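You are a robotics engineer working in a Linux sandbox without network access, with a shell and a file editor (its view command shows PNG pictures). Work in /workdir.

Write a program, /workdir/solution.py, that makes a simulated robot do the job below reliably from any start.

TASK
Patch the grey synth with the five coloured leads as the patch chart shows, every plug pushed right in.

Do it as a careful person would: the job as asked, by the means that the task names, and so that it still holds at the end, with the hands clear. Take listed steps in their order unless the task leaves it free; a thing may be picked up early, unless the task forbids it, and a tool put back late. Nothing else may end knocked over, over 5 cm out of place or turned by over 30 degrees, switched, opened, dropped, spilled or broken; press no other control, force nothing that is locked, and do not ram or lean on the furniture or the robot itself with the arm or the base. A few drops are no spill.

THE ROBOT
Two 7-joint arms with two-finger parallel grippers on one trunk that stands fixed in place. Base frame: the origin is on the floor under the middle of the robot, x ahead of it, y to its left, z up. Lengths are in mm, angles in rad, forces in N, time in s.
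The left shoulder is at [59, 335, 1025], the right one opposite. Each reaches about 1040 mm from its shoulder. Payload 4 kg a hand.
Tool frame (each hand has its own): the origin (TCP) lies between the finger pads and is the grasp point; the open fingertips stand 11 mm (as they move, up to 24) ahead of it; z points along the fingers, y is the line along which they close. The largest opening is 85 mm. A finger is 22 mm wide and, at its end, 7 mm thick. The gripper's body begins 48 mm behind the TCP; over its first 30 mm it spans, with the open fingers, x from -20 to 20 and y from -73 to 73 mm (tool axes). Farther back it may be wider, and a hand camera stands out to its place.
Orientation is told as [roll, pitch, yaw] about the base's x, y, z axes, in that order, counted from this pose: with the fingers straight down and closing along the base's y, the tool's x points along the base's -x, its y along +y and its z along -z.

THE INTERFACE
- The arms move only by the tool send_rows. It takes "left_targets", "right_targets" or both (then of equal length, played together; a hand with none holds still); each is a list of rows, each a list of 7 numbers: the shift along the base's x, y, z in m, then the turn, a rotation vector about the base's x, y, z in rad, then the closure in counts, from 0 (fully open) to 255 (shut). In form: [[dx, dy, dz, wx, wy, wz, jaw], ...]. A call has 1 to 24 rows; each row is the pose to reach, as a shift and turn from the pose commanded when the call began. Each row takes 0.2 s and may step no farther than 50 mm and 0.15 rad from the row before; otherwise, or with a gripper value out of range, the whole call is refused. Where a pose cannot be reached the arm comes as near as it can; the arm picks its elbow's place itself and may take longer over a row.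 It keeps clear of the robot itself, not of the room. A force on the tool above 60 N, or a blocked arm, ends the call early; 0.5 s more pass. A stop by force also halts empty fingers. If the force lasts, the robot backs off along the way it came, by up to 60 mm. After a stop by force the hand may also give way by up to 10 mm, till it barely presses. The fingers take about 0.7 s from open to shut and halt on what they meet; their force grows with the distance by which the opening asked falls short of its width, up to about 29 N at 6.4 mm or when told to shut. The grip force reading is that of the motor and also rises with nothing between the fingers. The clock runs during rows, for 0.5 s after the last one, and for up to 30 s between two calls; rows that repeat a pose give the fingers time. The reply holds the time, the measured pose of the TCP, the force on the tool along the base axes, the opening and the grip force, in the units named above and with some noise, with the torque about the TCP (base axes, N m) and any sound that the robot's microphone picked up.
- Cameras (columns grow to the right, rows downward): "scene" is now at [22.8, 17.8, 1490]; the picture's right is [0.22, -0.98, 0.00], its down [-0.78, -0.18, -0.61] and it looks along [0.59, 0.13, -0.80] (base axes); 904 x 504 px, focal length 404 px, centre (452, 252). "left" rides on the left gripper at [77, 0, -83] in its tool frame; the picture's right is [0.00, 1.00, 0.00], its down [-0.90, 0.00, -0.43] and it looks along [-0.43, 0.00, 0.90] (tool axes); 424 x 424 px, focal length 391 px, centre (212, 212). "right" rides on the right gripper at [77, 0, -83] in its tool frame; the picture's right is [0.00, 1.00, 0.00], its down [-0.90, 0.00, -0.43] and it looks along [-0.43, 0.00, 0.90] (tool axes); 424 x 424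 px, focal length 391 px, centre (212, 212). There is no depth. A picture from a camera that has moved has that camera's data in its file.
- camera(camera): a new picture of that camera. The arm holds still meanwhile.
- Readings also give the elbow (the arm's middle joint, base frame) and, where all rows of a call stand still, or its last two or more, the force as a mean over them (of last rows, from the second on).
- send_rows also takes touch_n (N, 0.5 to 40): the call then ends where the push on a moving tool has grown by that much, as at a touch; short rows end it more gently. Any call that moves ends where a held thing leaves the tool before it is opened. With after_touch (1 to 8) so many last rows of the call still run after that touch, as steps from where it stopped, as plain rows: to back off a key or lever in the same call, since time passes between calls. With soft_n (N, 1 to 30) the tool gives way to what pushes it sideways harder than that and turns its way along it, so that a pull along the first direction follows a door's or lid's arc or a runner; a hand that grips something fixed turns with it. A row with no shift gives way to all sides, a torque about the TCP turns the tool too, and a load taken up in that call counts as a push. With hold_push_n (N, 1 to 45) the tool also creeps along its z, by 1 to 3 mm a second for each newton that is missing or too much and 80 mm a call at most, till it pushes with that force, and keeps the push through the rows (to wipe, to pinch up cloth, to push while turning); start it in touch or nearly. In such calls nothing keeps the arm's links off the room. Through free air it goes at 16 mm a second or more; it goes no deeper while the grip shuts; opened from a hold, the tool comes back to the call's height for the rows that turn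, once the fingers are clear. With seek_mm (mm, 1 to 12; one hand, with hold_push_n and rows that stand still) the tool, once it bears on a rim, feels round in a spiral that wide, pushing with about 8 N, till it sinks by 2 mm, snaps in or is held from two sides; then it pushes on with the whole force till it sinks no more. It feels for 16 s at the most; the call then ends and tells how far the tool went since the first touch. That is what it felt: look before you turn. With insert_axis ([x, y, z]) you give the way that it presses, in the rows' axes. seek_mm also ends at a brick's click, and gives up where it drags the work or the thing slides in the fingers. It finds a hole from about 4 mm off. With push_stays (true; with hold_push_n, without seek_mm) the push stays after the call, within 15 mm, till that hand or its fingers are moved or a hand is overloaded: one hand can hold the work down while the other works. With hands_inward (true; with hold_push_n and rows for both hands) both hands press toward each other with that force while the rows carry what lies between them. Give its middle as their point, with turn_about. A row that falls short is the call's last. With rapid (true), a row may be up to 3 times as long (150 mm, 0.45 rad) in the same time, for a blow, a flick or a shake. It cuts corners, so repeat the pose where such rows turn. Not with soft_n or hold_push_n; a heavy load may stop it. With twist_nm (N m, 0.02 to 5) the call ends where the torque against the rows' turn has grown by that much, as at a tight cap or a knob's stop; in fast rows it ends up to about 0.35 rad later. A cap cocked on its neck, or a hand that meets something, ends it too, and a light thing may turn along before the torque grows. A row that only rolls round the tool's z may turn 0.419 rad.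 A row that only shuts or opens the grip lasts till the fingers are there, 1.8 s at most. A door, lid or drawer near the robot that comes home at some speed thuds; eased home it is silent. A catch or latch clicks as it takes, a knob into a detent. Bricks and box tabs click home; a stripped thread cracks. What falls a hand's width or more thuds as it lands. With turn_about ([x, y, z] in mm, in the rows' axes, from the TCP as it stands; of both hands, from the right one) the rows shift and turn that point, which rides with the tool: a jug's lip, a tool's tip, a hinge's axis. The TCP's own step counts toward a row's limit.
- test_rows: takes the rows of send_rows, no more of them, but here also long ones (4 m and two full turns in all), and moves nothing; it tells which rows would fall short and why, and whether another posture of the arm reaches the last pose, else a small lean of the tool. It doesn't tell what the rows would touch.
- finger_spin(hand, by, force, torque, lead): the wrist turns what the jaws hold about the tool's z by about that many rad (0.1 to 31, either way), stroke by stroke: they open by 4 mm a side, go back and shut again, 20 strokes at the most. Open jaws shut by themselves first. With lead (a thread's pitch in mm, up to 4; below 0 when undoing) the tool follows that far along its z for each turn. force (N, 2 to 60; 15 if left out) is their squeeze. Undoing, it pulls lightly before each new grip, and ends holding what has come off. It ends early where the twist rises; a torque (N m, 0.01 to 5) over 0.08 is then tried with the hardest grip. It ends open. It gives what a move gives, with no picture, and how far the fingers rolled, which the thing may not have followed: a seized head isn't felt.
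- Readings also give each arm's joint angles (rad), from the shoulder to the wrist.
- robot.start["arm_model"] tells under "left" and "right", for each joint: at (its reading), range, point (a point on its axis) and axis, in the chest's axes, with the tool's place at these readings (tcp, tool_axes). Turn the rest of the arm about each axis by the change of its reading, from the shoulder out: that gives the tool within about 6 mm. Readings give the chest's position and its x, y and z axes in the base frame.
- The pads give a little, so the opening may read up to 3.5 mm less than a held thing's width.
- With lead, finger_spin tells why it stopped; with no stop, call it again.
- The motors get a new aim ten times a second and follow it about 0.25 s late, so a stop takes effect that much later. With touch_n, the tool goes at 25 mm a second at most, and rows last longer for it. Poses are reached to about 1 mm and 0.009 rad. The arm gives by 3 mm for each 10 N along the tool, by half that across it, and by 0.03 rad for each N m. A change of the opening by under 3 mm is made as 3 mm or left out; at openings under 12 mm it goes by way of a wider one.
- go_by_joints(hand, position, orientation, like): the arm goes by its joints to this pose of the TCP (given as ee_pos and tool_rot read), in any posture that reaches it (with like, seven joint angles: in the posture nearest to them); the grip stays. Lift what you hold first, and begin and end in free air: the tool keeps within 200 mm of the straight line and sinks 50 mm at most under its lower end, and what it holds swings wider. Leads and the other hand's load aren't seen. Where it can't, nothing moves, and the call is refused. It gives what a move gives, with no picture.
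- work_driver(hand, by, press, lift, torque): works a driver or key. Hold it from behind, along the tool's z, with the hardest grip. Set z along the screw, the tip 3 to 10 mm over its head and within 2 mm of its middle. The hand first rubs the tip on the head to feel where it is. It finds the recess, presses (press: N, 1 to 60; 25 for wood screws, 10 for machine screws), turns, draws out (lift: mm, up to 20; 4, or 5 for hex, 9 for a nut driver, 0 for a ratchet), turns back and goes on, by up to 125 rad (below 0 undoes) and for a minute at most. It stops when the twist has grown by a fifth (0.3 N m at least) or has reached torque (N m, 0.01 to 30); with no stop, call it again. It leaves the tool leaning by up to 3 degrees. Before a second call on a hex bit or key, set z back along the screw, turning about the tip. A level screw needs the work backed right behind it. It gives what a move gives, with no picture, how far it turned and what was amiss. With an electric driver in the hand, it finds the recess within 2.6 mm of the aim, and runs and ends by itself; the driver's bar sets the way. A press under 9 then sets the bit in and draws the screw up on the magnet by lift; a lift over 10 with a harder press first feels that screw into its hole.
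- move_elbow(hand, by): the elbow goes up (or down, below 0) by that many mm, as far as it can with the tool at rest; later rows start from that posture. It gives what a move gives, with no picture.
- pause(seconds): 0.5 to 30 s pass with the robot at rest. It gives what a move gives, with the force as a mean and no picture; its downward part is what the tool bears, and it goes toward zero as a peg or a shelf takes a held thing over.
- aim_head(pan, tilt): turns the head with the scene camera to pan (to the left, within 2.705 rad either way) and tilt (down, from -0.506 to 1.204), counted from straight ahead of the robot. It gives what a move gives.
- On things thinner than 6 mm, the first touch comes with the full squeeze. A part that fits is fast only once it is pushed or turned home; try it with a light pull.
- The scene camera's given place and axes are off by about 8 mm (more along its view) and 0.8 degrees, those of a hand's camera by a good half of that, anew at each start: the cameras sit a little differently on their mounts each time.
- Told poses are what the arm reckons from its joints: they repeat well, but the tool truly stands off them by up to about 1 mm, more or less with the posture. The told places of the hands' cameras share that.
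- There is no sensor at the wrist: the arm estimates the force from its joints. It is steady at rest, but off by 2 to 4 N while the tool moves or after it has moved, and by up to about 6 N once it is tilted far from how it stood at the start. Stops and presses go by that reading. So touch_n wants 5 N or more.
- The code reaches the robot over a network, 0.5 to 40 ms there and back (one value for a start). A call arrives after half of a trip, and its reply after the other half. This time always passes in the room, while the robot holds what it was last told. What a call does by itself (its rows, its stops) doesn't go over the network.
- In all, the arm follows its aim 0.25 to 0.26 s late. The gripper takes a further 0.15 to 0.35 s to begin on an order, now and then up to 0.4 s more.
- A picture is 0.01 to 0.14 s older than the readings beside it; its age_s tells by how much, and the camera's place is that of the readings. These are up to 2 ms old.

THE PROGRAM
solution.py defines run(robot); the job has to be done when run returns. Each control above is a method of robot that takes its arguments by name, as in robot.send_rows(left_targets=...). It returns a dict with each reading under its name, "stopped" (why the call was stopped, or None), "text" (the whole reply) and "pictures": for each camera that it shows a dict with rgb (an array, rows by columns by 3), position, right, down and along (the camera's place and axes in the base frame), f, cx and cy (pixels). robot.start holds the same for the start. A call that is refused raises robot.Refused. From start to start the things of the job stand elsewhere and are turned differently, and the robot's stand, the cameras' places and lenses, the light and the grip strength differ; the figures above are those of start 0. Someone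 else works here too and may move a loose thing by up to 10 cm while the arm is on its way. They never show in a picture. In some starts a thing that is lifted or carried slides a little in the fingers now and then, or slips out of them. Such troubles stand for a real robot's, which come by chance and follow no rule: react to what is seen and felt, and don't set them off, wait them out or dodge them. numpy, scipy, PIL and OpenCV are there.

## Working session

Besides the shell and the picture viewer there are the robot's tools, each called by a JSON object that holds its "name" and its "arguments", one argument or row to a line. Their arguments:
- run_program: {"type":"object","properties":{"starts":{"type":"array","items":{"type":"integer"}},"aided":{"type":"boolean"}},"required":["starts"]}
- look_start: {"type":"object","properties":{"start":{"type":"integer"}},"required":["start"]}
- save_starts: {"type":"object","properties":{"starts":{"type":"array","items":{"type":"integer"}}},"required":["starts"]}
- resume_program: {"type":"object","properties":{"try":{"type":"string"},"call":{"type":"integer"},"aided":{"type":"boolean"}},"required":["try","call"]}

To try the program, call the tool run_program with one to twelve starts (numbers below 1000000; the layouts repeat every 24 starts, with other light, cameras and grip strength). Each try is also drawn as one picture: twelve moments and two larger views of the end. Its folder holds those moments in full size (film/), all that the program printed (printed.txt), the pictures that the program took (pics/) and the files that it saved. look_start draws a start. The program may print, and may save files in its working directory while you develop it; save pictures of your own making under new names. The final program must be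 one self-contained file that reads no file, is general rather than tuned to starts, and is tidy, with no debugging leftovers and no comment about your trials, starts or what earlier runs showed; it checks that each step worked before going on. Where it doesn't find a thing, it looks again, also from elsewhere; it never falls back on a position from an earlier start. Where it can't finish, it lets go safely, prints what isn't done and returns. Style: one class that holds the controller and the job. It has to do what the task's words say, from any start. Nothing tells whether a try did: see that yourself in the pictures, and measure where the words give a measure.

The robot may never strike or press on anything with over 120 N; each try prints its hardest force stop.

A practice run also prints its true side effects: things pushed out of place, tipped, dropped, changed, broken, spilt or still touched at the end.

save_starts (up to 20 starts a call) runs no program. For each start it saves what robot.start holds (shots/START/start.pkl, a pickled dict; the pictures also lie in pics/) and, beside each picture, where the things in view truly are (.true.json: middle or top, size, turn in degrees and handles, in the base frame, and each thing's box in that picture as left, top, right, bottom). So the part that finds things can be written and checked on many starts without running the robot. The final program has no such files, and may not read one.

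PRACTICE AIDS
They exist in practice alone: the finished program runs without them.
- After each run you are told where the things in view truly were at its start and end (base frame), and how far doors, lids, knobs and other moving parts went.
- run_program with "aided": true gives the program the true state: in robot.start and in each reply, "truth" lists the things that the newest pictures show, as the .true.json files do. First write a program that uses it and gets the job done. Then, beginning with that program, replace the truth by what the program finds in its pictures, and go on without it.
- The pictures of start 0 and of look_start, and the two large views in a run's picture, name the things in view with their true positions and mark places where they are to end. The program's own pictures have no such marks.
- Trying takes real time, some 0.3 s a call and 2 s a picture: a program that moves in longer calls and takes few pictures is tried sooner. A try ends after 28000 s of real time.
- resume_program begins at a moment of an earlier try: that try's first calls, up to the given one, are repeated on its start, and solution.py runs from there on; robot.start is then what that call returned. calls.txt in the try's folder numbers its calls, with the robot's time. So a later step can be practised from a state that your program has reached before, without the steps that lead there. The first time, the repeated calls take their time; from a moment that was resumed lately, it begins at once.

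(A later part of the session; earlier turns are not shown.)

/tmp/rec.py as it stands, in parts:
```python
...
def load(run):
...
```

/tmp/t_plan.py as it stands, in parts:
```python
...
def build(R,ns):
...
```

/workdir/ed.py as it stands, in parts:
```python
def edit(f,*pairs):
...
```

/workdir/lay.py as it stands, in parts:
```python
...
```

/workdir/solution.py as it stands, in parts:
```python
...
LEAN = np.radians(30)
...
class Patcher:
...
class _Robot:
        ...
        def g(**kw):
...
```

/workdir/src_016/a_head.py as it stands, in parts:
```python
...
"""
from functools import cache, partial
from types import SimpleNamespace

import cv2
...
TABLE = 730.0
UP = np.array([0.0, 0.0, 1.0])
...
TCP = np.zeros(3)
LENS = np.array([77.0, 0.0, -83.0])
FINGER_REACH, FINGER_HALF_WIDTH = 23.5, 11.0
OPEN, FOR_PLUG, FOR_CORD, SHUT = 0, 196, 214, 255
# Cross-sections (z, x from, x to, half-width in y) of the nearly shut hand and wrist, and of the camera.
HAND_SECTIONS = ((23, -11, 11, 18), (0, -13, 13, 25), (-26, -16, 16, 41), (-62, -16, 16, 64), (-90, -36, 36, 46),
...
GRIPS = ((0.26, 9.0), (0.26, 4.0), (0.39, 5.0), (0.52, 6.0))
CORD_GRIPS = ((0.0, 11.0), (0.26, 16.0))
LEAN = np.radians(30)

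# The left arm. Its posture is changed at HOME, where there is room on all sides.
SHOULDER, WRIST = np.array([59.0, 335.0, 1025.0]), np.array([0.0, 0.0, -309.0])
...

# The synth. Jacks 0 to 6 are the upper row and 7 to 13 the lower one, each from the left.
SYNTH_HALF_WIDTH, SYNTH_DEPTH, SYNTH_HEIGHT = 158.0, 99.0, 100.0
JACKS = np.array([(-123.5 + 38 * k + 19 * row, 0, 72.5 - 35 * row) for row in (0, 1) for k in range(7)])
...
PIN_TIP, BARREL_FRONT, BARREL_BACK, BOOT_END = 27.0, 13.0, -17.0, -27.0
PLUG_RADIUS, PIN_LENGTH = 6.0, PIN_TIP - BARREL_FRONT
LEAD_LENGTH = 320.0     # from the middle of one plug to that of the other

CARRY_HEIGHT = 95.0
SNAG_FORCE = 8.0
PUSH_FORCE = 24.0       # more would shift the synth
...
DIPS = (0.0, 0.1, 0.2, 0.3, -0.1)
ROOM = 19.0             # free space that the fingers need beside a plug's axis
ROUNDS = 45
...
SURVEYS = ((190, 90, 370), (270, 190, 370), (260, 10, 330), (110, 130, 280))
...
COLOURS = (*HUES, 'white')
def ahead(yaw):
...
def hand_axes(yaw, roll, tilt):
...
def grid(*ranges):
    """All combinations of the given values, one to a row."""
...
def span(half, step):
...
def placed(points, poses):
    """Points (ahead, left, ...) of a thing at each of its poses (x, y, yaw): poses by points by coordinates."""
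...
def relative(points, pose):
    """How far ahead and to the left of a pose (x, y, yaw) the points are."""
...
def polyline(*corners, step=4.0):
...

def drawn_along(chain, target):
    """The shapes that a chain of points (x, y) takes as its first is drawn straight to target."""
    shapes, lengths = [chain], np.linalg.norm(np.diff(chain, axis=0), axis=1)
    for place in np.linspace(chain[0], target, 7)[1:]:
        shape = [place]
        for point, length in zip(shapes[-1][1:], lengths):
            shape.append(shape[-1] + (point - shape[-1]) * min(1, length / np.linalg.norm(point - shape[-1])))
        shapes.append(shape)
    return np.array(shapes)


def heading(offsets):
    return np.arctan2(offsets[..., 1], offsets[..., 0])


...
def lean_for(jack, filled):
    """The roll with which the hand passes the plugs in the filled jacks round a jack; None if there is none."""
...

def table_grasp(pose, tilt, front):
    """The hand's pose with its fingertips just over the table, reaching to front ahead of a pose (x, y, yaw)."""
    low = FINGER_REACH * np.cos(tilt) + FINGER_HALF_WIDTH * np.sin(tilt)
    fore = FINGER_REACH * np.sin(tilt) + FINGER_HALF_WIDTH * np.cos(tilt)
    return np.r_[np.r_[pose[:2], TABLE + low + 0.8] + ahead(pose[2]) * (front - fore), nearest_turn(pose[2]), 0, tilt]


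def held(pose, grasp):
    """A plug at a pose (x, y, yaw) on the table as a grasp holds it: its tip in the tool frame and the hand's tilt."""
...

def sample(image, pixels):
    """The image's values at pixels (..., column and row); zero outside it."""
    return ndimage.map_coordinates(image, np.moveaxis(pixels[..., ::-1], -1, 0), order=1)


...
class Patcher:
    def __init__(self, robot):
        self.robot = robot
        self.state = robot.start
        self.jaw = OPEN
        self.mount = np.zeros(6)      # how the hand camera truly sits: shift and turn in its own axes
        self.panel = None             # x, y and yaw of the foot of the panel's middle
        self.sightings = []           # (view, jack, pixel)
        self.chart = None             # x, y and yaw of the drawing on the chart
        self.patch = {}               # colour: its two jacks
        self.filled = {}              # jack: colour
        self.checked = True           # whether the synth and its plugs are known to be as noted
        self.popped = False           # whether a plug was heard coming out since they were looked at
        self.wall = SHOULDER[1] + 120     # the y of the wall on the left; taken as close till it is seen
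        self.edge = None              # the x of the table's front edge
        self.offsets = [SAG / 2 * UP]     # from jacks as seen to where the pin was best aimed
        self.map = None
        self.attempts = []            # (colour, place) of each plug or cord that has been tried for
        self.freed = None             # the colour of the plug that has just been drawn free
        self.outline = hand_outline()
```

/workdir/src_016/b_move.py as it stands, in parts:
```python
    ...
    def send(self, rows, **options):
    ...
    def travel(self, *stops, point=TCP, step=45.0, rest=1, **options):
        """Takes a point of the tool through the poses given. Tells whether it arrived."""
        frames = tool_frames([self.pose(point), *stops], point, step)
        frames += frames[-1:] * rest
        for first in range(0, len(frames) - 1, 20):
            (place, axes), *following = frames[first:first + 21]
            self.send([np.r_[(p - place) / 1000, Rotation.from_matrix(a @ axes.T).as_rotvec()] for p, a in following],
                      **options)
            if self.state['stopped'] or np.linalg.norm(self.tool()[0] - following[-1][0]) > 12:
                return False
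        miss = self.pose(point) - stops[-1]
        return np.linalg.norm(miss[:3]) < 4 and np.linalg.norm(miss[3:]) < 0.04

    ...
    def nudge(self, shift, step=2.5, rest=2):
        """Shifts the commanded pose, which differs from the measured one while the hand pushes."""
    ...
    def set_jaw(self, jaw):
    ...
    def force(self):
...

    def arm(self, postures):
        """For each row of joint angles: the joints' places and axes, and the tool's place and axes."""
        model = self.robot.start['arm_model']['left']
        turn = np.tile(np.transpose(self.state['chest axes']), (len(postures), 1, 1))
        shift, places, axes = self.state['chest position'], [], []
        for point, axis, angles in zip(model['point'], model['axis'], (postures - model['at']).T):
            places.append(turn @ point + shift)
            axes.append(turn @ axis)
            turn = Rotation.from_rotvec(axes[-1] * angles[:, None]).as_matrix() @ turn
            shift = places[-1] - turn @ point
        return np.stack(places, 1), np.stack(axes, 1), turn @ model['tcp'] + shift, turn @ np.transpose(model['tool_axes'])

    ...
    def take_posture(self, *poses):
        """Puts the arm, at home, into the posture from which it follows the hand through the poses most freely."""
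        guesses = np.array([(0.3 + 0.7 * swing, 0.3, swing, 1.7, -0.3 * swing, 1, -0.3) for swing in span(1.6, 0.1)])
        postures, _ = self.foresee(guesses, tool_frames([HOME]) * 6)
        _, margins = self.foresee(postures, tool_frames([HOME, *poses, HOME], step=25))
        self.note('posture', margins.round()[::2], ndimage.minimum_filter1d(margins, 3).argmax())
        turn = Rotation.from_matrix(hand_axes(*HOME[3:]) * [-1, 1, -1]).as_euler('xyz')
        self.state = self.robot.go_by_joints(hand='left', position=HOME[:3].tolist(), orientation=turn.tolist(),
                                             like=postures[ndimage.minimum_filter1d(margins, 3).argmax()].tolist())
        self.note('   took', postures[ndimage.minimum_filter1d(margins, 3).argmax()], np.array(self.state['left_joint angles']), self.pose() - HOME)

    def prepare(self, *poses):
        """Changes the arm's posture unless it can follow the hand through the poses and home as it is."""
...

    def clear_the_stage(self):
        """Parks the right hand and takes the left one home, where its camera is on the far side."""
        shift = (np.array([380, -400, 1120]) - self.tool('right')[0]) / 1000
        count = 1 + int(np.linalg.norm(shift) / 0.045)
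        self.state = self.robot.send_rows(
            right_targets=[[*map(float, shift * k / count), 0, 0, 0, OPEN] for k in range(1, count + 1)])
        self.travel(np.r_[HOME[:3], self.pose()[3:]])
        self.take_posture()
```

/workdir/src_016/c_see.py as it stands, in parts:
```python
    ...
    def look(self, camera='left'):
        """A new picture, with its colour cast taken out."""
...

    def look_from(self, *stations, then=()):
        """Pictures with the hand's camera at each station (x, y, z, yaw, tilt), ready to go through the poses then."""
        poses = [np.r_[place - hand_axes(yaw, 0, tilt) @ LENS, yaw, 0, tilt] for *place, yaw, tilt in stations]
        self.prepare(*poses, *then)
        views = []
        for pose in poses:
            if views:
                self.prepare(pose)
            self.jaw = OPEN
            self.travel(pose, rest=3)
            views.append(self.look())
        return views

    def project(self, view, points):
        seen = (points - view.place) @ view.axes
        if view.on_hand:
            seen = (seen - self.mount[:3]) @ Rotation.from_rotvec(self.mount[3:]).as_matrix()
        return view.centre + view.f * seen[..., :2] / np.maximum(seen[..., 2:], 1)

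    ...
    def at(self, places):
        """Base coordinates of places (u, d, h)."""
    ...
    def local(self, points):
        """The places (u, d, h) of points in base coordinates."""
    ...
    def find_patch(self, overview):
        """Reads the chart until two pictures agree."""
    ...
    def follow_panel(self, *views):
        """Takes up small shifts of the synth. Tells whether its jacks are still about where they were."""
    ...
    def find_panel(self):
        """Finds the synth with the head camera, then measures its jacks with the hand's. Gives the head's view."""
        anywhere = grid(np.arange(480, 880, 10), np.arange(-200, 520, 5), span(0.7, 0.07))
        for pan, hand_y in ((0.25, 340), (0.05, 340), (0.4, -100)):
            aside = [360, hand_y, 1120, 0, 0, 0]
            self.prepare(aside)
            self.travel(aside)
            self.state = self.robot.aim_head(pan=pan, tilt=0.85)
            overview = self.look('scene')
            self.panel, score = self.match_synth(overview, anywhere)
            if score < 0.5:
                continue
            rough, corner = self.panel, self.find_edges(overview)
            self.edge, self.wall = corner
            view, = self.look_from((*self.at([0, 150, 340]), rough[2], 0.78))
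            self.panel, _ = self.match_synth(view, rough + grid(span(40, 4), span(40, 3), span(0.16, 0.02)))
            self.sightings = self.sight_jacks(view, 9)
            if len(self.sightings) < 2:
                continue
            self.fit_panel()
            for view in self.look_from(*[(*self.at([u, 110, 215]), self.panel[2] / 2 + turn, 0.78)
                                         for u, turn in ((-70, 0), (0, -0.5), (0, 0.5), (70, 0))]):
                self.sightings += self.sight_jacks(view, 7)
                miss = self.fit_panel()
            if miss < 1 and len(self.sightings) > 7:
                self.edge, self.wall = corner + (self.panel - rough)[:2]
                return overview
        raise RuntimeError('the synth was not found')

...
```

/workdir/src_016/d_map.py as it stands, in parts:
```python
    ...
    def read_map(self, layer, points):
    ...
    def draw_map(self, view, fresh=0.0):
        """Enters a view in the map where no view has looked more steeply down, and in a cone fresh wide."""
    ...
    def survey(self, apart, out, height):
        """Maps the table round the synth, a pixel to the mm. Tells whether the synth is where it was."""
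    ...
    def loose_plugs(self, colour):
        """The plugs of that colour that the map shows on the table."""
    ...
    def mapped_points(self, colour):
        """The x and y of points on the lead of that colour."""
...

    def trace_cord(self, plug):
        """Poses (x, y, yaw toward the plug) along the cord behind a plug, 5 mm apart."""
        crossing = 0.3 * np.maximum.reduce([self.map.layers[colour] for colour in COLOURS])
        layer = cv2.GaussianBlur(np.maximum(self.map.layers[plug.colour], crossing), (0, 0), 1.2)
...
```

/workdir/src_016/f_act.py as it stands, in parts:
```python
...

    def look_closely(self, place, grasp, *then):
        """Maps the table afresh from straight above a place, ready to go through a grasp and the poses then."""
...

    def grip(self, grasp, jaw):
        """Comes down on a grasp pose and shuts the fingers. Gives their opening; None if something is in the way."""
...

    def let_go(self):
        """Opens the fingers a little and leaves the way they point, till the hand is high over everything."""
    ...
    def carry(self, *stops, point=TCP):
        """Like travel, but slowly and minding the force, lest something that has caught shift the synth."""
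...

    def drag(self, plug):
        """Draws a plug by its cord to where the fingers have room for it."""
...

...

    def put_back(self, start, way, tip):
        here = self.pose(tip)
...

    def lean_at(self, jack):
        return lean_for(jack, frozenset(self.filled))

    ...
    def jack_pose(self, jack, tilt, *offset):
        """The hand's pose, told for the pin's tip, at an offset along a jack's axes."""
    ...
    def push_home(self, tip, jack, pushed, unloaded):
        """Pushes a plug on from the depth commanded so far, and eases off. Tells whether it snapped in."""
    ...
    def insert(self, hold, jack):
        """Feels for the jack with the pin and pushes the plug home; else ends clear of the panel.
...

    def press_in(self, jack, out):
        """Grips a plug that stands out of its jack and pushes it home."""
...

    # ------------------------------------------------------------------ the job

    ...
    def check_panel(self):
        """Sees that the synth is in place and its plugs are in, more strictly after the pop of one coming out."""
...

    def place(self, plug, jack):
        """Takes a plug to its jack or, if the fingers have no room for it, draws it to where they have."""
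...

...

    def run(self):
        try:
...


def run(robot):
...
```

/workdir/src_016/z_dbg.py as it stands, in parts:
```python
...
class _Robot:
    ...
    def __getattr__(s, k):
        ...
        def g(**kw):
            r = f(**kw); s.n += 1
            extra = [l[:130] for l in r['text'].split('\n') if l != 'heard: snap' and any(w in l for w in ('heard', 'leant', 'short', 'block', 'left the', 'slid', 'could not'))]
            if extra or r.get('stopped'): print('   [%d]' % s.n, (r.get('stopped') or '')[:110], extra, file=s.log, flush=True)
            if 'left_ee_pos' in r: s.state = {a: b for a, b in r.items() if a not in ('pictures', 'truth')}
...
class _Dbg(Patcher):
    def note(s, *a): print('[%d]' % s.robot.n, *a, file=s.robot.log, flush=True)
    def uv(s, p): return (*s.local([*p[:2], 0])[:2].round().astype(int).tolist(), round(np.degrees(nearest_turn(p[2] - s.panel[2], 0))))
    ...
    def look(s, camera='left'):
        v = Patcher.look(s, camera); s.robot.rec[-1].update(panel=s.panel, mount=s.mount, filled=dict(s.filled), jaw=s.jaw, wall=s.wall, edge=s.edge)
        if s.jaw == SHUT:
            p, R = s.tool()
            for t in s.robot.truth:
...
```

```bash
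cd /workdir && cat > /tmp/new1.py <<'EOF'
from ed import edit
edit('a_head.py',
 ("from functools import cache, partial\n", "from functools import cache\nfrom itertools import permutations\n"),
 (("CORD_GRIPS = ", "LEAN ="), "CORD_GRIPS = ((0.0, 11.0), (0.26, 16.0))\n"),
 (("# The left arm.", "# The synth. Jacks"), '''# The left arm: how near and far its wrist can be from the shoulder, and how far elbow and wrist keep off the wall.
SHOULDER, WRIST = np.array([59.0, 335.0, 1025.0]), np.array([0.0, 0.0, -309.0])
WRIST_RANGE, WALL_GAPS = (260.0, 712.0), np.array([80.0, 52.0])
HOME, HOME_POSTURE = np.array([520.0, 200.0, 1010.0, 0.0, 0.0, 0.15]), [0.3, 0.3, 0.0, 1.7, 0.0, 1.0, -0.3]

'''),
 (("LEAD_LENGTH =", "SNAG_FORCE"), '''
# A lead that is held by one plug: the height at which it hangs free, and where the tip of the other one then is.
HANG_HEIGHT, HANG_TILT = 360.0, 0.5
HANGS_BEHIND, HANGS_BELOW = 85.0, 315.0
LEASH = 225.0           # how far from the cord's end at a jack its other end may be laid

CARRY_HEIGHT = 95.0
'''),
 (("def drawn_along", "def heading"), ""),
 ("ROOM = 19.0 ", "ROOM = 18.0 "),
 ("        self.freed = None             # the colour of the plug that has just been drawn free\n", ""),
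)
edit('b_move.py',
 (("        for first in range(0, len(frames) - 1, 20):", "        miss = self.pose(point) - stops[-1]"), '''        while len(frames) > 1:
            if self.safe_rows(frames[1:21]) < len(frames[1:21]):
                self.state = self.robot.move_elbow(hand='left', by=150)
            (place, axes), *following = frames[:1 + self.safe_rows(frames[1:21])]
            if not following:
                return False
            self.send([np.r_[(p - place) / 1000, Rotation.from_matrix(a @ axes.T).as_rotvec()] for p, a in following],
                      **options)
            if self.state['stopped'] or np.linalg.norm(self.tool()[0] - following[-1][0]) > 12:
                return False
            frames = frames[len(following):]
'''),
 (("    def arm(self, postures):", "    def clear_the_stage"), '''    def arm(self, angles):
        """For these joint angles: the joints' places and axes, and the tool's place and axes."""
        model = self.robot.start['arm_model']['left']
        turn, shift, places, axes = np.transpose(self.state['chest axes']), self.state['chest position'], [], []
        for point, axis, angle in zip(model['point'], model['axis'], angles - model['at']):
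            places.append(turn @ point + shift)
            axes.append(turn @ axis)
            turn = Rotation.from_rotvec(axes[-1] * angle).as_matrix() @ turn
            shift = places[-1] - turn @ point
        return np.array(places), np.array(axes), turn @ model['tcp'] + shift, turn @ np.transpose(model['tool_axes'])

    def safe_rows(self, frames):
        """How many of the tool frames the arm can follow, by the least joint motion, and keep off the wall."""
        angles = np.array(self.state['left_joint angles'], float)
        joints, spins, tcp, tool = self.arm(angles)
        limits = np.maximum(self.wall - WALL_GAPS, joints[[3, 5], 1] + 3)
        for count, (place, axes) in enumerate(frames):
            for _ in range(2):
                effects = np.c_[np.cross(spins, tcp - joints) / 1000, spins]
                miss = np.r_[(place - tcp) / 1000, Rotation.from_matrix(axes @ tool.T).as_rotvec()]
                angles += effects @ np.linalg.solve(effects.T @ effects + 2e-4 * np.eye(6), miss)
                joints, spins, tcp, tool = self.arm(angles)
            if (joints[[3, 5], 1] > limits).any():
                return count
        return len(frames)

'''),
 ("        self.take_posture()\n", '''        turn = Rotation.from_matrix(hand_axes(*HOME[3:]) * [-1, 1, -1]).as_euler('xyz')
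        self.state = self.robot.go_by_joints(hand='left', position=HOME[:3].tolist(), orientation=turn.tolist(),
                                             like=HOME_POSTURE)
'''))
edit('a_head.py', ("def table_grasp(", '''def camera_pose(x, y, z, yaw, tilt):
    """The hand's pose that has its camera at a place."""
    return np.r_[[x, y, z] - hand_axes(yaw, 0, tilt) @ LENS, yaw, 0, tilt]


def table_grasp('''))
edit('c_see.py',
 (("    def look_from(", "    def project("), '''    def look_from(self, *stations):
        """Pictures with the hand's camera at each station (x, y, z, yaw, tilt)."""
        self.jaw, views = OPEN, []
        for station in stations:
            self.travel(camera_pose(*station), rest=3)
            views.append(self.look())
        return views

'''),
 ('''            aside = [360, hand_y, 1120, 0, 0, 0]
            self.prepare(aside)
            self.travel(aside)
''', '''            self.travel([360, hand_y, 1120, 0, 0, 0])
'''))
edit('d_map.py', (("    def trace_cord", None), '''    def cord_pieces(self, colour):
        """Poses (x, y, yaw) on straight pieces of the cord of that colour, each in one of its two directions."""
        line, sides = grid(span(12, 3), [0]), grid(span(12, 4), (-4.5, 4.5))
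        spots = self.mapped_points(colour)
        poses = np.array([(x, y, yaw) for x, y in spots for yaw in span(np.pi / 2, np.pi / 30)[1:]]).reshape(-1, 3)
        fits = sum(weight * self.read_map(self.map.layers[colour], placed(points, poses)).mean(1)
                   for points, weight in ((line, 1), (sides, -1)))
        pieces = []
        while fits.max(initial=0) > 0.55:
            pieces.append(poses[fits.argmax()])
            fits[np.linalg.norm(poses[:, :2] - pieces[-1][:2], axis=1) < 7] = 0
        return pieces
'''))
open('/workdir/src/e_plan.py','w').write('''
    # ------------------------------------------------------------------ choosing what to do

    def reaches(self, pose, point=TCP):
        """Whether the arm can put a point of the tool at a pose, and keep off the wall."""
        axes = hand_axes(*pose[3:])
        place = pose[:3] - axes @ point
        return (WRIST_RANGE[0] < np.linalg.norm(place + axes @ WRIST - SHOULDER) < WRIST_RANGE[1] and abs(pose[3]) < 2.3
                and (place + self.outline @ axes.T)[:, 1].max() < self.wall - 6)

    def collides(self, pose):
        """Whether a hand pose is out of reach or meets something."""
        points = pose[:3] + self.outline @ hand_axes(*pose[3:]).T
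        u, d, h = self.local(points).T
        hit = (np.abs(u) < SYNTH_HALF_WIDTH + 4) & (d < 5) & (d > -SYNTH_DEPTH - 4) & (h < SYNTH_HEIGHT + 4)
        for jack in self.filled:
            hit |= (np.abs(u - JACKS[jack, 0]) < 12) & (d > 0) & (d < 42) & (h < JACKS[jack, 2] + 9)
        hit |= (h < 85) & (self.read_map(self.map.layers['foreign'], points) > 0.5)
        return hit.any() or not self.reaches(pose)

    def grasp_for(self, pose, grips=GRIPS):
        """The first of the grips that the hand can take at a pose (x, y, yaw); None if it can take none."""
        return next((grasp for grip in grips if not self.collides(grasp := table_grasp(pose, *grip))), None)

    @staticmethod
    def clearance(pose, points, own=False):
        """The distance from the axis of a plug at that pose to the nearest of the points on a lead."""
        along, aside = relative(points, pose)
        distance = np.hypot(along - np.clip(along, -10, 15), aside)
        itself = (np.abs(aside) < 4) & (along > 10) & (along < PIN_TIP + 4)
        if own:
            itself |= (along < BARREL_FRONT + 4) & (np.abs(aside) < 9.5 + 0.6 * np.maximum(-20 - along, 0))
        return distance[~itself].min(initial=100)

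    def room_at(self, plug, colours=COLOURS):
        return min(self.clearance(plug.pose, self.mapped_points(colour), colour == plug.colour) for colour in colours)

    def failures(self, colour, pose):
        """How often a lead has been tried for at that place."""
        return sum(other == colour and np.linalg.norm(place[:2] - pose[:2]) < 12 for other, place in self.attempts)

    def empty_jacks(self, colour):
        return [jack for jack in self.patch[colour] if jack not in self.filled]

    def on_table(self, u, d, turn=0.0):
        """The pose (x, y, yaw) at a place by the synth, turned to the left from facing it."""
        return np.r_[self.at([u, d, 0])[:2], self.panel[2] + turn]

    def facing(self, u, d, h, tilt=HANG_TILT):
        """The hand's pose at a place by the synth, facing it."""
        return np.r_[self.at([u, d, h]), self.panel[2], 0, tilt]

    def loop_shape(self, colour):
        """Points below a lead once it has both its plugs in."""
        left, right = np.sort(JACKS[list(self.patch[colour]), 0])
        middle, half = (left + right) / 2, max(16, 0.27 * (right - left))
        depth = 166 - 0.0015 * (right - left) ** 2
        corners = ((left, 0), (left, 45), (middle - half, depth - 35), (middle, depth),
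                   (middle + half, depth - 35), (right, 45), (right, 0))
        return polyline(*[self.on_table(*corner)[:2] for corner in corners])

    def unfit(self, colour, pose):
        """The cost of laying a plug at a pose (x, y, yaw), whatever other leads lie there."""
        if self.grasp_for(pose, GRIPS[:1]) is None or pose[0] < self.edge + 55:
            return 2.0
        unseen = not np.isfinite(self.read_map(self.map.slant, placed(grid((-20, 20), (-20, 20)), pose))).all()
        return 0.3 * unseen + 0.4 * self.failures(colour, pose) + max(0, abs(self.local([*pose[:2], 0])[0]) - 220) / 100

    def landings(self, colour, jack):
        """Ways to lay down a hanging lead's far plug as the other goes to a jack: the plug's pose, its cost, the path."""
        home = JACKS[jack, 0]
        for side, apart, d in grid((-1, 1), range(110, 201, 15), range(130, 221, 30)):
            u = home + side * (apart + 24)
            over = d - HANGS_BEHIND
            path = [self.facing(u, over, HANG_HEIGHT), self.facing(u - side * 10, over, HANGS_BELOW - 12),
                    self.facing((u + home) / 2 - side * 10, (over + 50) / 2, HANGS_BELOW - 90)]
            pose = self.on_table(home + side * apart, d, -side * np.arctan2(apart, 180 - d))
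            if np.hypot(apart + BOOT_END, d - 40) < LEASH and self.reaches(path[0], PLUG_TIP):
                yield pose, self.unfit(colour, pose) + abs(apart - 170) / 600 + abs(d - 190) / 600, path

    def jack_cost(self, jack, filled):
        """What it costs to get at a jack between the filled ones."""
        lean = lean_for(jack, filled)
        if lean is None or not self.reaches(np.r_[self.at(JACKS[jack] - [0, PIN_LENGTH + 6, 0]), self.panel[2], lean,
                                                  GRIPS[0][0]], PLUG_TIP):
            return np.inf
        return 0.1 * bool(lean)

    def ready_plugs(self, colour, beside=COLOURS):
        """The loose plugs of a lead that the hand can take from between the leads named, the freest first."""
        plugs = [plug for plug in self.loose_plugs(colour) if self.grasp_for(plug.pose) is not None
                 and self.failures(colour, plug.pose) < 2 and self.room_at(plug, beside) > ROOM - 3]
        return sorted(plugs, key=lambda plug: self.failures(colour, plug.pose) - min(self.room_at(plug), 30) / 20
                      + 0.5 * self.grasp_for(plug.pose)[5])

    def plan(self, colours):
        """Of the loose leads, the one to take now, its first jack and the path that lays down its other plug.

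        That begins the order in which plugs are least likely to lie under or beside other leads.
        """
        def risk(room, doubt):
            return 1 / (1 + np.exp((room - ROOM) / doubt))

        def risks(colour, poses, doubt):
            """Poses by leads by (as it lies, once it is patched): the risk that it is in the fingers' way."""
            table = np.reshape([[(risk(self.clearance(pose, lying[other], other == colour), doubt),
                                  risk(self.clearance(pose, loops[other]), doubt + 4)) for other in COLOURS]
                                for pose in poses], (-1, len(COLOURS), 2))
            return table * [1, 0.9]
        lying, loops = ({colour: shape(colour) for colour in COLOURS} for shape in (self.mapped_points, self.loop_shape))
        taking = {colour: risks(colour, [plug.pose for plug in self.ready_plugs(colour, [colour])], 2) for colour in colours}
        laying = {}
        for colour in colours:
            for jack in self.patch[colour]:
                ways = list(self.landings(colour, jack))
                table = risks(colour, [way[0] for way in ways], 7)
                table[:, COLOURS.index(colour)] = 0
                laying[jack] = table, np.array([way[1] for way in ways]), [way[2] for way in ways]

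        @cache
        def best(left):
            done = [int(colour in colours and colour not in left) for colour in COLOURS]
            filled = frozenset(self.filled).union(*(self.patch[colour] for colour in colours if colour not in left))
            options = []
            for colour in left:
                freeing = taking[colour][:, range(len(COLOURS)), done].max(1).min(initial=1)
                cost = freeing * (0.3 + 0.08 * len(left)) + 0.15 * len(left) * self.setbacks[colour]
                cost += best(tuple(other for other in left if other != colour))[0]
                for first, second in permutations(self.patch[colour]):
                    table, costs, paths = laying[first]
                    costs = costs + table[:, range(len(COLOURS)), done].max(1)
                    if paths:
                        reaching = self.jack_cost(first, filled) + self.jack_cost(second, filled | {first})
                        options.append((cost + reaching + costs.min(), (colour, first, paths[costs.argmin()])))
            return min(options, key=lambda option: option[0], default=(np.inf if left else 0, None))
        cost, step = best(tuple(colours))
        self.note('plan cost', round(cost, 2))
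        if cost == np.inf:
            raise RuntimeError('the hand cannot get at all the jacks')
        return step

    def pinch_for(self, colour):
        """The grasp on a lead's cord where the fingers have the most room; None if they have none."""
        points = np.concatenate([self.mapped_points(other) for other in COLOURS])
        options = []
        for piece in self.cord_pieces(colour):
            along, aside = relative(points, piece)
            beside = np.abs(aside) > 4 + along ** 2 / 60
            room = np.hypot(np.maximum(np.abs(along) - 4, 0), aside)[beside].min(initial=25)
            for pose in (piece, piece + np.pi * UP):
                grasp = self.grasp_for(pose, CORD_GRIPS)
                if grasp is not None and room > 13 and pose[0] > self.edge + 15:
                    cost = self.failures(colour, grasp) - room / 12 + grasp[5] + 0.2 * abs(grasp[3])
                    options.append((cost + abs(self.local([*pose[:2], 0])[1] - 200) / 300, grasp))
        return min(options, key=lambda option: option[0], default=(0, None))[1]

    def lane_for(self, colour, tilt):
        """The path that lays a hanging lead across the table where its plugs are most likely to lie free."""
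        points = np.concatenate([self.mapped_points(other) for other in COLOURS if other != colour])
        options = []
        for side, u, d in grid((-1, 1), range(-300, 301, 30), range(90, 211, 30)):
            path = [self.facing(u, d, HANG_HEIGHT - 20), self.facing(u - side * 260, d, 14, tilt)]
            if self.reaches(path[0], FINGERTIP) and not self.collides(path[1] + np.r_[FINGERTIP, 0, 0, 0]):
                spots = [self.on_table(u - side * back, d + leg, -side * np.pi / 2)
                         for leg in (55, -55) for back in (65, 115, 165)]
                costs = [min(self.unfit(colour, spot), 1) + (self.clearance(spot, points) < ROOM + 8)
                         + 5 * (spot[0] < self.edge + 45) for spot in spots]
                crowded = self.clearance(path[1][[0, 1, 3]], points) < ROOM + 15
                options.append((np.dot(costs, [1, 1, 1, 0.5, 0.5, 0.5]) + 1.5 * crowded + abs(u - side * 130) / 500, path))
        return min(options, key=lambda option: option[0])[1]
''')
edit('a_head.py',
 ("FINGER_REACH, FINGER_HALF_WIDTH = 23.5, 11.0\n", "FINGER_REACH, FINGER_HALF_WIDTH = 23.5, 11.0\nFINGERTIP = np.array([0.0, 0.0, FINGER_REACH])\n"),
 ("def sample(image", "PLUG_TIP = held(np.zeros(3), table_grasp(np.zeros(3), *GRIPS[0])).tip\n\n\ndef sample(image"),
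 ("        self.outline = hand", "        self.setbacks = dict.fromkeys(COLOURS, 0)     # how often each lead had to be laid out or was not found\n        self.outline = hand"))
edit('f_act.py',
 (("    def look_closely(", "    def grip("), '''    def look_closely(self, place, yaw):
        """Maps the table afresh from above a place, if it can with the hand turned to yaw."""
        station = (*place[:2], TABLE + 230, yaw, 0.35)
        if not self.reaches(camera_pose(*station)):
            station = (max(place[0], 450), np.clip(place[1], -130, self.wall - 70), TABLE + 230, 0, 0.2)
        self.draw_map(*self.look_from(station), fresh=0.35)

'''),
 (("    def drag(", "    def put_back("), '''    def lifting(self, start):
        """The poses by which a lead is lifted from a hand pose till it hangs free in front of the synth."""
        u, d, _ = self.local(start[:3])
        top = self.at([u, max(d, 100), HANG_HEIGHT])
        top[:2] = max(top[0], 450), np.clip(top[1], -80, self.wall - 70)
        return [np.r_[start[:2], TABLE + CARRY_HEIGHT, start[3:]], np.r_[top, 0, 0, HANG_TILT]]

    def transfer(self, plug, grasp, jack, landing):
        """Takes a plug from the table to a jack and pushes it home; if that fails, puts it back.

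        With a landing path the whole lead is lifted, and draped over the others so that its second plug lies free.
        """
        width = self.grip(grasp, FOR_PLUG)
        self.note('shut', width)
        if width is None or abs(width - 2 * PLUG_RADIUS) > 2:
            return False
        hold = held(plug.pose, self.pose())
        start = self.pose(hold.tip)
        way = self.lifting(start)
        way = way + landing if landing else way[:1]
        if self.carry(*way, self.facing(JACKS[jack, 0], 50, CARRY_HEIGHT + 10, 0.61), point=hold.tip):
            self.checked = self.follow_panel(self.look())
            self.note('front', self.checked, 'tilt', round(hold.tilt, 2), 'width', self.state['left_grip_width'])
            if self.checked and self.insert(hold, jack):
                return True
        self.put_back(start, hold.tip)
        return False

'''),
 (("    def put_back(", "    def lean_at("), '''    def put_back(self, start, tip):
        here = self.pose(tip)
        if self.state['left_grip_width'] < PLUG_RADIUS:
            return
        over = [np.r_[pose[:2], max(here[2], TABLE + CARRY_HEIGHT), pose[3:]] for pose in (here, start)]
        if np.linalg.norm(here[:2] - start[:2]) > 15:
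            self.travel(*over, point=tip, step=15)
        self.travel(start + np.r_[20 * UP, 0, 0, 0], point=tip, step=15)
        self.carry(start + np.r_[4 * UP, 0, 0, 0], point=tip)

'''),
 (("    def press_in(", "    # ------------------------------------------------------------------ the job"), '''    def grip_at_jack(self, jack, out=0.0):
        """Grips a plug that stands in a jack, that far out. Gives the force felt before; None if it has no plug."""
        high, over, on = (self.jack_pose(jack, GRIPS[0][0], PIN_LENGTH - out, 0, height) for height in (130, 50, 0))
        self.jaw = FOR_PLUG
        if not (self.travel(high, over, point=PLUG_TIP, step=25) and self.carry(on, point=PLUG_TIP)):
            return None
        unloaded = self.force()
        self.set_jaw(SHUT)
        return unloaded if abs(self.set_jaw(SHUT) - 2 * PLUG_RADIUS) < 2 else None

    def press_in(self, jack, out):
        unloaded = self.grip_at_jack(jack, out)
        if unloaded is not None:
            self.push_home(PLUG_TIP, jack, PIN_LENGTH - out, unloaded)
        self.let_go()

    def unplug(self, jack):
        """Draws a plug out of its jack and clear of the others. Tells whether the hand has it there."""
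        unloaded, forward = self.grip_at_jack(jack), ahead(self.panel[2])
        if unloaded is None:
            return False
        for _ in range(8):
            self.nudge(-3 * forward)
            self.note(' pull', self.depth(PLUG_TIP, jack), self.force() - unloaded)
            if (self.force() - unloaded) @ forward > PUSH_FORCE:
                self.nudge((PIN_LENGTH - self.depth(PLUG_TIP, jack) + 7) * forward)
                return False
        self.checked = False
        return self.carry(self.jack_pose(jack, GRIPS[0][0], -18, 0, 60), point=PLUG_TIP)

    def lay_out(self, colour):
        """Takes a lead whose plugs the fingers can't get at by its cord or from its jack, and lays it where they can."""
        self.setbacks[colour] += 1
        seated = [jack for jack in self.patch[colour] if jack in self.filled]
        self.note('==', colour, 'lay', seated)
        if seated:
            holding = self.unplug(*seated)
            if holding:
                del self.filled[seated[0]]
        elif (grasp := self.pinch_for(colour)) is not None:
            self.look_closely(grasp, grasp[3])
            closer = self.pinch_for(colour, near=grasp)
            self.attempts.append((colour, grasp))
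            self.note('pinch at', self.uv(grasp[[0, 1, 3]]), closer is not None and self.uv(closer[[0, 1, 3]]))
            holding = closer is not None and (self.grip(closer, FOR_CORD) or 0) > 0.9
            self.note('pinch', self.state['left_grip_width'])
        else:
            return
        if holding:
            start = self.pose(FINGERTIP)
            lane = self.lane_for(colour, start[5])
            self.note('lane', self.local(lane[0][:3]).round(), self.local(lane[1][:3]).round())
            self.carry(*self.lifting(start)[len(seated):], *lane, point=FINGERTIP)
        self.let_go()

'''),
 (("    def place(", "    def run("), '''    def place(self, plug, jack, landing):
        """Takes a plug to its jack, if a close look bears out that the fingers have room for it."""
        self.note('==', plug.colour, jack, self.uv(plug.pose), 'room', round(self.room_at(plug)), 'landing', landing and self.local(landing[0][:3]).round())
        self.attempts.append((plug.colour, plug.pose))
        self.look_closely(plug.pose, self.grasp_for(plug.pose)[3])
        for found in self.loose_plugs(plug.colour):
            grasp = self.grasp_for(found.pose)
            self.note('close', self.uv(found.pose), round(found.score, 2), 'room', round(self.room_at(found)))
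            if np.linalg.norm((found.pose - plug.pose)[:2]) < 12 and grasp is not None and self.room_at(found) > ROOM - 3:
                if self.transfer(found, grasp, jack, landing):
                    self.filled[jack] = plug.colour
                    self.checked &= len(self.filled) < 2 * len(COLOURS)
                self.let_go()
                return

    def next_step(self):
        """The lead to deal with next, its jack and, if both its plugs are loose, the path that lays down the other."""
        for colour in COLOURS:
            if len(empty := self.empty_jacks(colour)) == 1:
                return colour, *empty, None
        return self.plan([colour for colour in COLOURS if self.empty_jacks(colour)])

    def patch_all(self):
        self.clear_the_stage()
        self.patch = self.find_patch(self.find_panel())
        self.note('panel', self.panel, self.mount, len(self.sightings), 'wall', round(self.wall), 'edge', round(self.edge), self.patch)
        searches = 0
        for _ in range(ROUNDS):
            if self.popped or not self.checked:
                self.check_panel()
            elif len(self.filled) == 2 * len(COLOURS):
                return
            elif not self.survey(*SURVEYS[searches % len(SURVEYS)]):
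                self.note('no jacks seen')
                self.checked, searches = False, searches + 1
            else:
                colour, jack, landing = self.next_step()
                if plugs := self.ready_plugs(colour):
                    self.place(plugs[0], jack, landing)
                    searches = 0
                else:
                    if searches or self.loose_plugs(colour):
                        self.lay_out(colour)
                    searches += 1
        raise RuntimeError('too many attempts failed')

'''))
edit('e_plan.py',
 ("def pinch_for(self, colour):", "def pinch_for(self, colour, near=None):"),
 ("if grasp is not None and room > 13 and pose[0] > self.edge + 15:", "if (grasp is not None and room > 13 and pose[0] > self.edge + 15\n                        and (near is None or np.linalg.norm((grasp - near)[:2]) < 40)):"))
edit('z_dbg.py',
 ("            r = f(**kw); s.n += 1\n", "            r = f(**kw); s.n += 1\n            if k == 'move_elbow': print('   [%d] elbow' % s.n, s.state and s.state['left_elbow'], r['left_elbow'], np.subtract(r['left_ee_pos'], s.state['left_ee_pos']) if s.state else '', r['text'][:0], file=s.log, flush=True)\n"),
 ("        if s.jaw == SHUT:\n", "        if s.jaw == SHUT and 0:\n"))
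EOF
python3 /tmp/new1.py 2>&1 || PYTHONPATH=/workdir python3 /tmp/new1.py; sh mk.sh; cat t_plan.py
```

```text
import numpy as np,cv2,rec,sys,time
import solution; from solution import *
GOOD={'red':(0,9),'yellow':(4,7),'green':(5,10),'blue':(3,11),'white':(6,13)}
def build(R,ns):
    p,_=rec.patcher(R[ns[-1]]); V=[rec.patcher(R[n])[1] for n in ns]
    p.__class__=solution._Dbg; p.robot=SimpleNamespace(n=999,log=sys.stdout); p.patch=GOOD
    it=iter(V[:3]); p.look_from=lambda *a: V[:3]
    t=time.time(); print('synth ok',p.survey(*SURVEYS[0]),round(time.time()-t,1))
    for v in V[3:]: p.draw_map(v,0.3)
    return p
if __name__=='__main__':
    R=rec.load(sys.argv[1]); p=build(R,[int(a) for a in sys.argv[2:]])
    t=time.time(); plug,jack=p.next_step(); print(plug.colour,jack,p.uv(plug.pose),p.room_at(plug),round(time.time()-t,1))
    for c in COLOURS:
        for g in p.loose_plugs(c):
            r=p.room_at(g); print(c,p.uv(g.pose),round(g.score,2),round(r),(None if p.grasp_for(g.pose) is None else p.grasp_for(g.pose)[5]))
            if r<ROOM or p.grasp_for(g.pose) is None: t=time.time(); p.plan_drag(g); print(round(time.time()-t,1))
```

```bash
cd /workdir && cat > t_first.py <<'EOF'
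import glob,re,sys,time,rec,t_plan,io
from solution import *
best={}
for f in sorted(glob.glob('runs/01[2-9]*/rec.pkl')+glob.glob('runs/02*/rec.pkl')): best[int(re.findall(r'start(\d+)',f)[0])%24]=f.split('/')[1]
for s in sorted(best):
    if len(sys.argv)>1 and str(s) not in sys.argv[1:]: continue
    R=rec.load(best[s]); n=min(int(re.findall(r'map(\d+)',f)[0]) for f in glob.glob(f'runs/{best[s]}/map*.png')); ns=[k for k in R if k<=n][-3:]
    o=sys.stdout; sys.stdout=io.StringIO(); p=t_plan.build(R,ns); t=time.time(); c,j,path=p.next_step(); txt=sys.stdout.getvalue(); sys.stdout=o
    print(s,c,j,p.local(path[0][:3]).round(),re.findall(r'plan cost (\S+)',txt),round(time.time()-t,1),[(c[0],len(p.loose_plugs(c)),len(p.ready_plugs(c))) for c in COLOURS])
    for c in COLOURS:
        if not p.ready_plugs(c):
            t=time.time(); g=p.pinch_for(c); l=p.lane_for(c,0); print('    ',c,g is not None and p.uv(g[[0,1,3]]),[p.local(x[:3]).round() for x in l],round(time.time()-t,1))
EOF
python3 t_first.py
```

```text
0 blue 11 [241. 105. 360.] ['0.61', 'time'] 0.7 [('r', 2, 2), ('y', 2, 2), ('g', 2, 1), ('b', 2, 2), ('w', 2, 2)]
1 blue 11 [242. 105. 360.] ['0.64', 'time'] 0.7 [('r', 2, 2), ('y', 2, 2), ('g', 2, 2), ('b', 2, 2), ('w', 2, 2)]Traceback (most recent call last):
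  File "/workdir/t_first.py", line 8, in <module>
    o=sys.stdout; sys.stdout=io.StringIO(); p=t_plan.build(R,ns); t=time.time(); c,j,path=p.next_step(); txt=sys.stdout.getvalue(); sys.stdout=o
                                                                                          ~~~~~~~~~~~^^
  File "/workdir/solution.py", line 1095, in next_step
    t = _tm.process_time(); r = Patcher.next_step(s); s.note('plan cost time', round(_tm.process_time() - t, 1)); return r
                                ~~~~~~~~~~~~~~~~~^^^
  File "/workdir/solution.py", line 1030, in next_step
    return self.plan([colour for colour in COLOURS if self.empty_jacks(colour)])
           ~~~~~~~~~^^^^^^^^^^^^^^^^^^^^^^^^^^^^^^^^^^^^^^^^^^^^^^^^^^^^^^^^^^^^
  File "/workdir/solution.py", line 741, in plan
    raise RuntimeError('the hand cannot get at all the jacks')
RuntimeError: the hand cannot get at all the jacks
```

```bash
cd /workdir && cat > t_reach2.py <<'EOF'
import pickle,json,glob
from solution import *
import io,sys,subprocess,re
for line in subprocess.run(['python3','lay.py'],capture_output=True,text=True).stdout.strip().split('\n'):
    m=re.match(r'\s*(\d+) O\[\s*(\d+)\s+(\d+)\]\s+(-?\d+)',line); s,x,y,a=map(int,m.groups())
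    p=Patcher(SimpleNamespace(start={})); p.panel=np.array([x+8,y,np.radians(a)])
    o=''
    for jack,lean in((6,0),(13,0),(13,LEAN),(10,LEAN),(11,LEAN),(7,LEAN)):
        o+=f' | {jack}{"L" if lean else ""}:'
        for g in GRIPS[0],GRIPS[3]:
            tip=held(np.zeros(3),table_grasp(np.zeros(3),*g)).tip; A=hand_axes(p.panel[2],lean,g[0])
            o+=f' {np.linalg.norm(p.at(JACKS[jack]-[0,20,0])+A@(WRIST-tip)-SHOULDER):.0f}'
    print(s,x,y,a,o)
EOF
python3 t_reach2.py; grep -E "white (6|13)| push|probe" runs/016_start2/log.txt | sed -n '/white 13/,$p' | head -8;  grep -E "white (6|13)| push|probe" runs/016_start2/log.txt | tail -6
```

```text
0 678 72 3  | 6: 662 596 | 13: 669 606 | 13L: 777 713 | 10L: 696 627 | 11L: 722 654 | 7L: 626 551
1 674 94 -10  | 6: 616 538 | 13: 619 543 | 13L: 697 623 | 10L: 636 557 | 11L: 654 577 | 7L: 591 509
2 686 40 15  | 6: 716 665 | 13: 727 678 | 13L: 856 803 | 10L: 761 703 | 11L: 792 736 | 7L: 671 608
3 626 115 -8  | 6: 569 493 | 13: 573 499 | 13L: 658 587 | 10L: 592 515 | 11L: 613 537 | 7L: 542 460
4 672 133 -7  | 6: 601 523 | 13: 604 528 | 13L: 682 609 | 10L: 621 542 | 11L: 640 563 | 7L: 576 494
5 758 148 -8  | 6: 667 586 | 13: 669 590 | 13L: 732 655 | 10L: 682 601 | 11L: 697 617 | 7L: 648 565
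6 598 136 -7  | 6: 537 462 | 13: 541 468 | 13L: 629 559 | 10L: 560 484 | 11L: 582 507 | 7L: 509 427
7 646 127 -6  | 6: 584 508 | 13: 588 514 | 13L: 673 602 | 10L: 607 530 | 11L: 627 552 | 7L: 557 475
8 704 149 -14  | 6: 606 523 | 13: 606 525 | 13L: 660 581 | 10L: 615 533 | 11L: 628 547 | 7L: 590 507
9 668 95 -14  | 6: 601 521 | 13: 603 525 | 13L: 672 596 | 10L: 617 536 | 11L: 634 554 | 7L: 580 497
10 642 165 18  | 6: 619 563 | 13: 629 576 | 13L: 753 697 | 10L: 661 600 | 11L: 691 632 | 7L: 577 509
11 602 168 -11  | 6: 515 434 | 13: 516 438 | 13L: 588 514 | 10L: 530 450 | 11L: 548 470 | 7L: 492 409
12 646 254 -7  | 6: 528 444 | 13: 527 446 | 13L: 584 506 | 10L: 537 455 | 11L: 550 469 | 7L: 511 427
13 692 134 -18  | 6: 594 510 | 13: 592 510 | 13L: 640 561 | 10L: 600 517 | 11L: 612 529 | 7L: 580 497
14 658 106 0  | 6: 619 549 | 13: 625 558 | 13L: 725 658 | 10L: 649 577 | 11L: 673 603 | 7L: 587 508
15 704 155 -2  | 6: 630 553 | 13: 634 560 | 13L: 716 644 | 10L: 652 575 | 11L: 672 596 | 7L: 604 522
16 611 144 1  | 6: 562 493 | 13: 568 501 | 13L: 669 604 | 10L: 592 520 | 11L: 617 547 | 7L: 529 451
17 722 202 -7  | 6: 616 534 | 13: 616 536 | 13L: 676 598 | 10L: 628 546 | 11L: 642 561 | 7L: 598 514
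18 652 160 11  | 6: 613 550 | 13: 621 560 | 13L: 734 673 | 10L: 649 582 | 11L: 677 611 | 7L: 575 502
19 602 104 -2  | 6: 570 501 | 13: 576 510 | 13L: 679 614 | 10L: 601 529 | 11L: 626 556 | 7L: 536 458
20 738 168 4  | 6: 669 595 | 13: 674 603 | 13L: 764 693 | 10L: 695 619 | 11L: 717 643 | 7L: 639 559
21 700 193 -22  | 6: 569 484 | 13: 564 480 | 13L: 587 504 | 10L: 564 481 | 11L: 569 486 | 7L: 564 485
22 710 87 -4  | 6: 663 589 | 13: 668 596 | 13L: 756 685 | 10L: 689 613 | 11L: 710 635 | 7L: 635 554
23 702 275 -17  | 6: 555 470 | 13: 550 465 | 13L: 567 484 | 10L: 547 465 | 11L: 551 468 | 7L: 552 474
[176] == white 13 (-64, 109, -31) room 37
[192]  probe 0.0 0.0 0 [ 4.37 -0.99 -0.54] [-4.5 -0.9 -0.6] roll 0.0
[193]  push 12 [ 8.77 -0.71 -0.39] [-6.4 -1.1 -0.9]
[194]  push 19 [10.98 -0.56 -0.59] [-14.1   0.    1.1]
[195]  push 22 [15.09 -0.7  -0.89] [-12.7   0.    1.1]
[224]  probe 0.0 0.0 0 [ 3.77 -0.74 -0.15] [-2.6 -1.  -0.3] roll 0.0
[225]  push 12 [ 8.19 -1.1  -0.61] [-4.8 -1.9  0.5]
[226]  push 19 [14.55 -1.17 -0.74] [-7.7 -0.5  0.7]
[580]  push 12 [ 8.04 -0.9  -0.55] [-8.1 -0.8 -0.7]
[581]  push 19 [13.56 -0.89 -0.62] [-8.9  0.2  0.6]
[591] == white 6 (89, 145, 68) room 21
[609]  probe 0.0 0.0 0 [ 5.58 -1.   -0.47] [-3.7 -1.8 -1.6] roll 0.0
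[610]  push 12 [ 7.41 -0.9  -0.44] [-9.3 -1.7  0.6]
[611]  push 19 [12.57 -0.87 -0.38] [-12.   -1.5   0. ]
```

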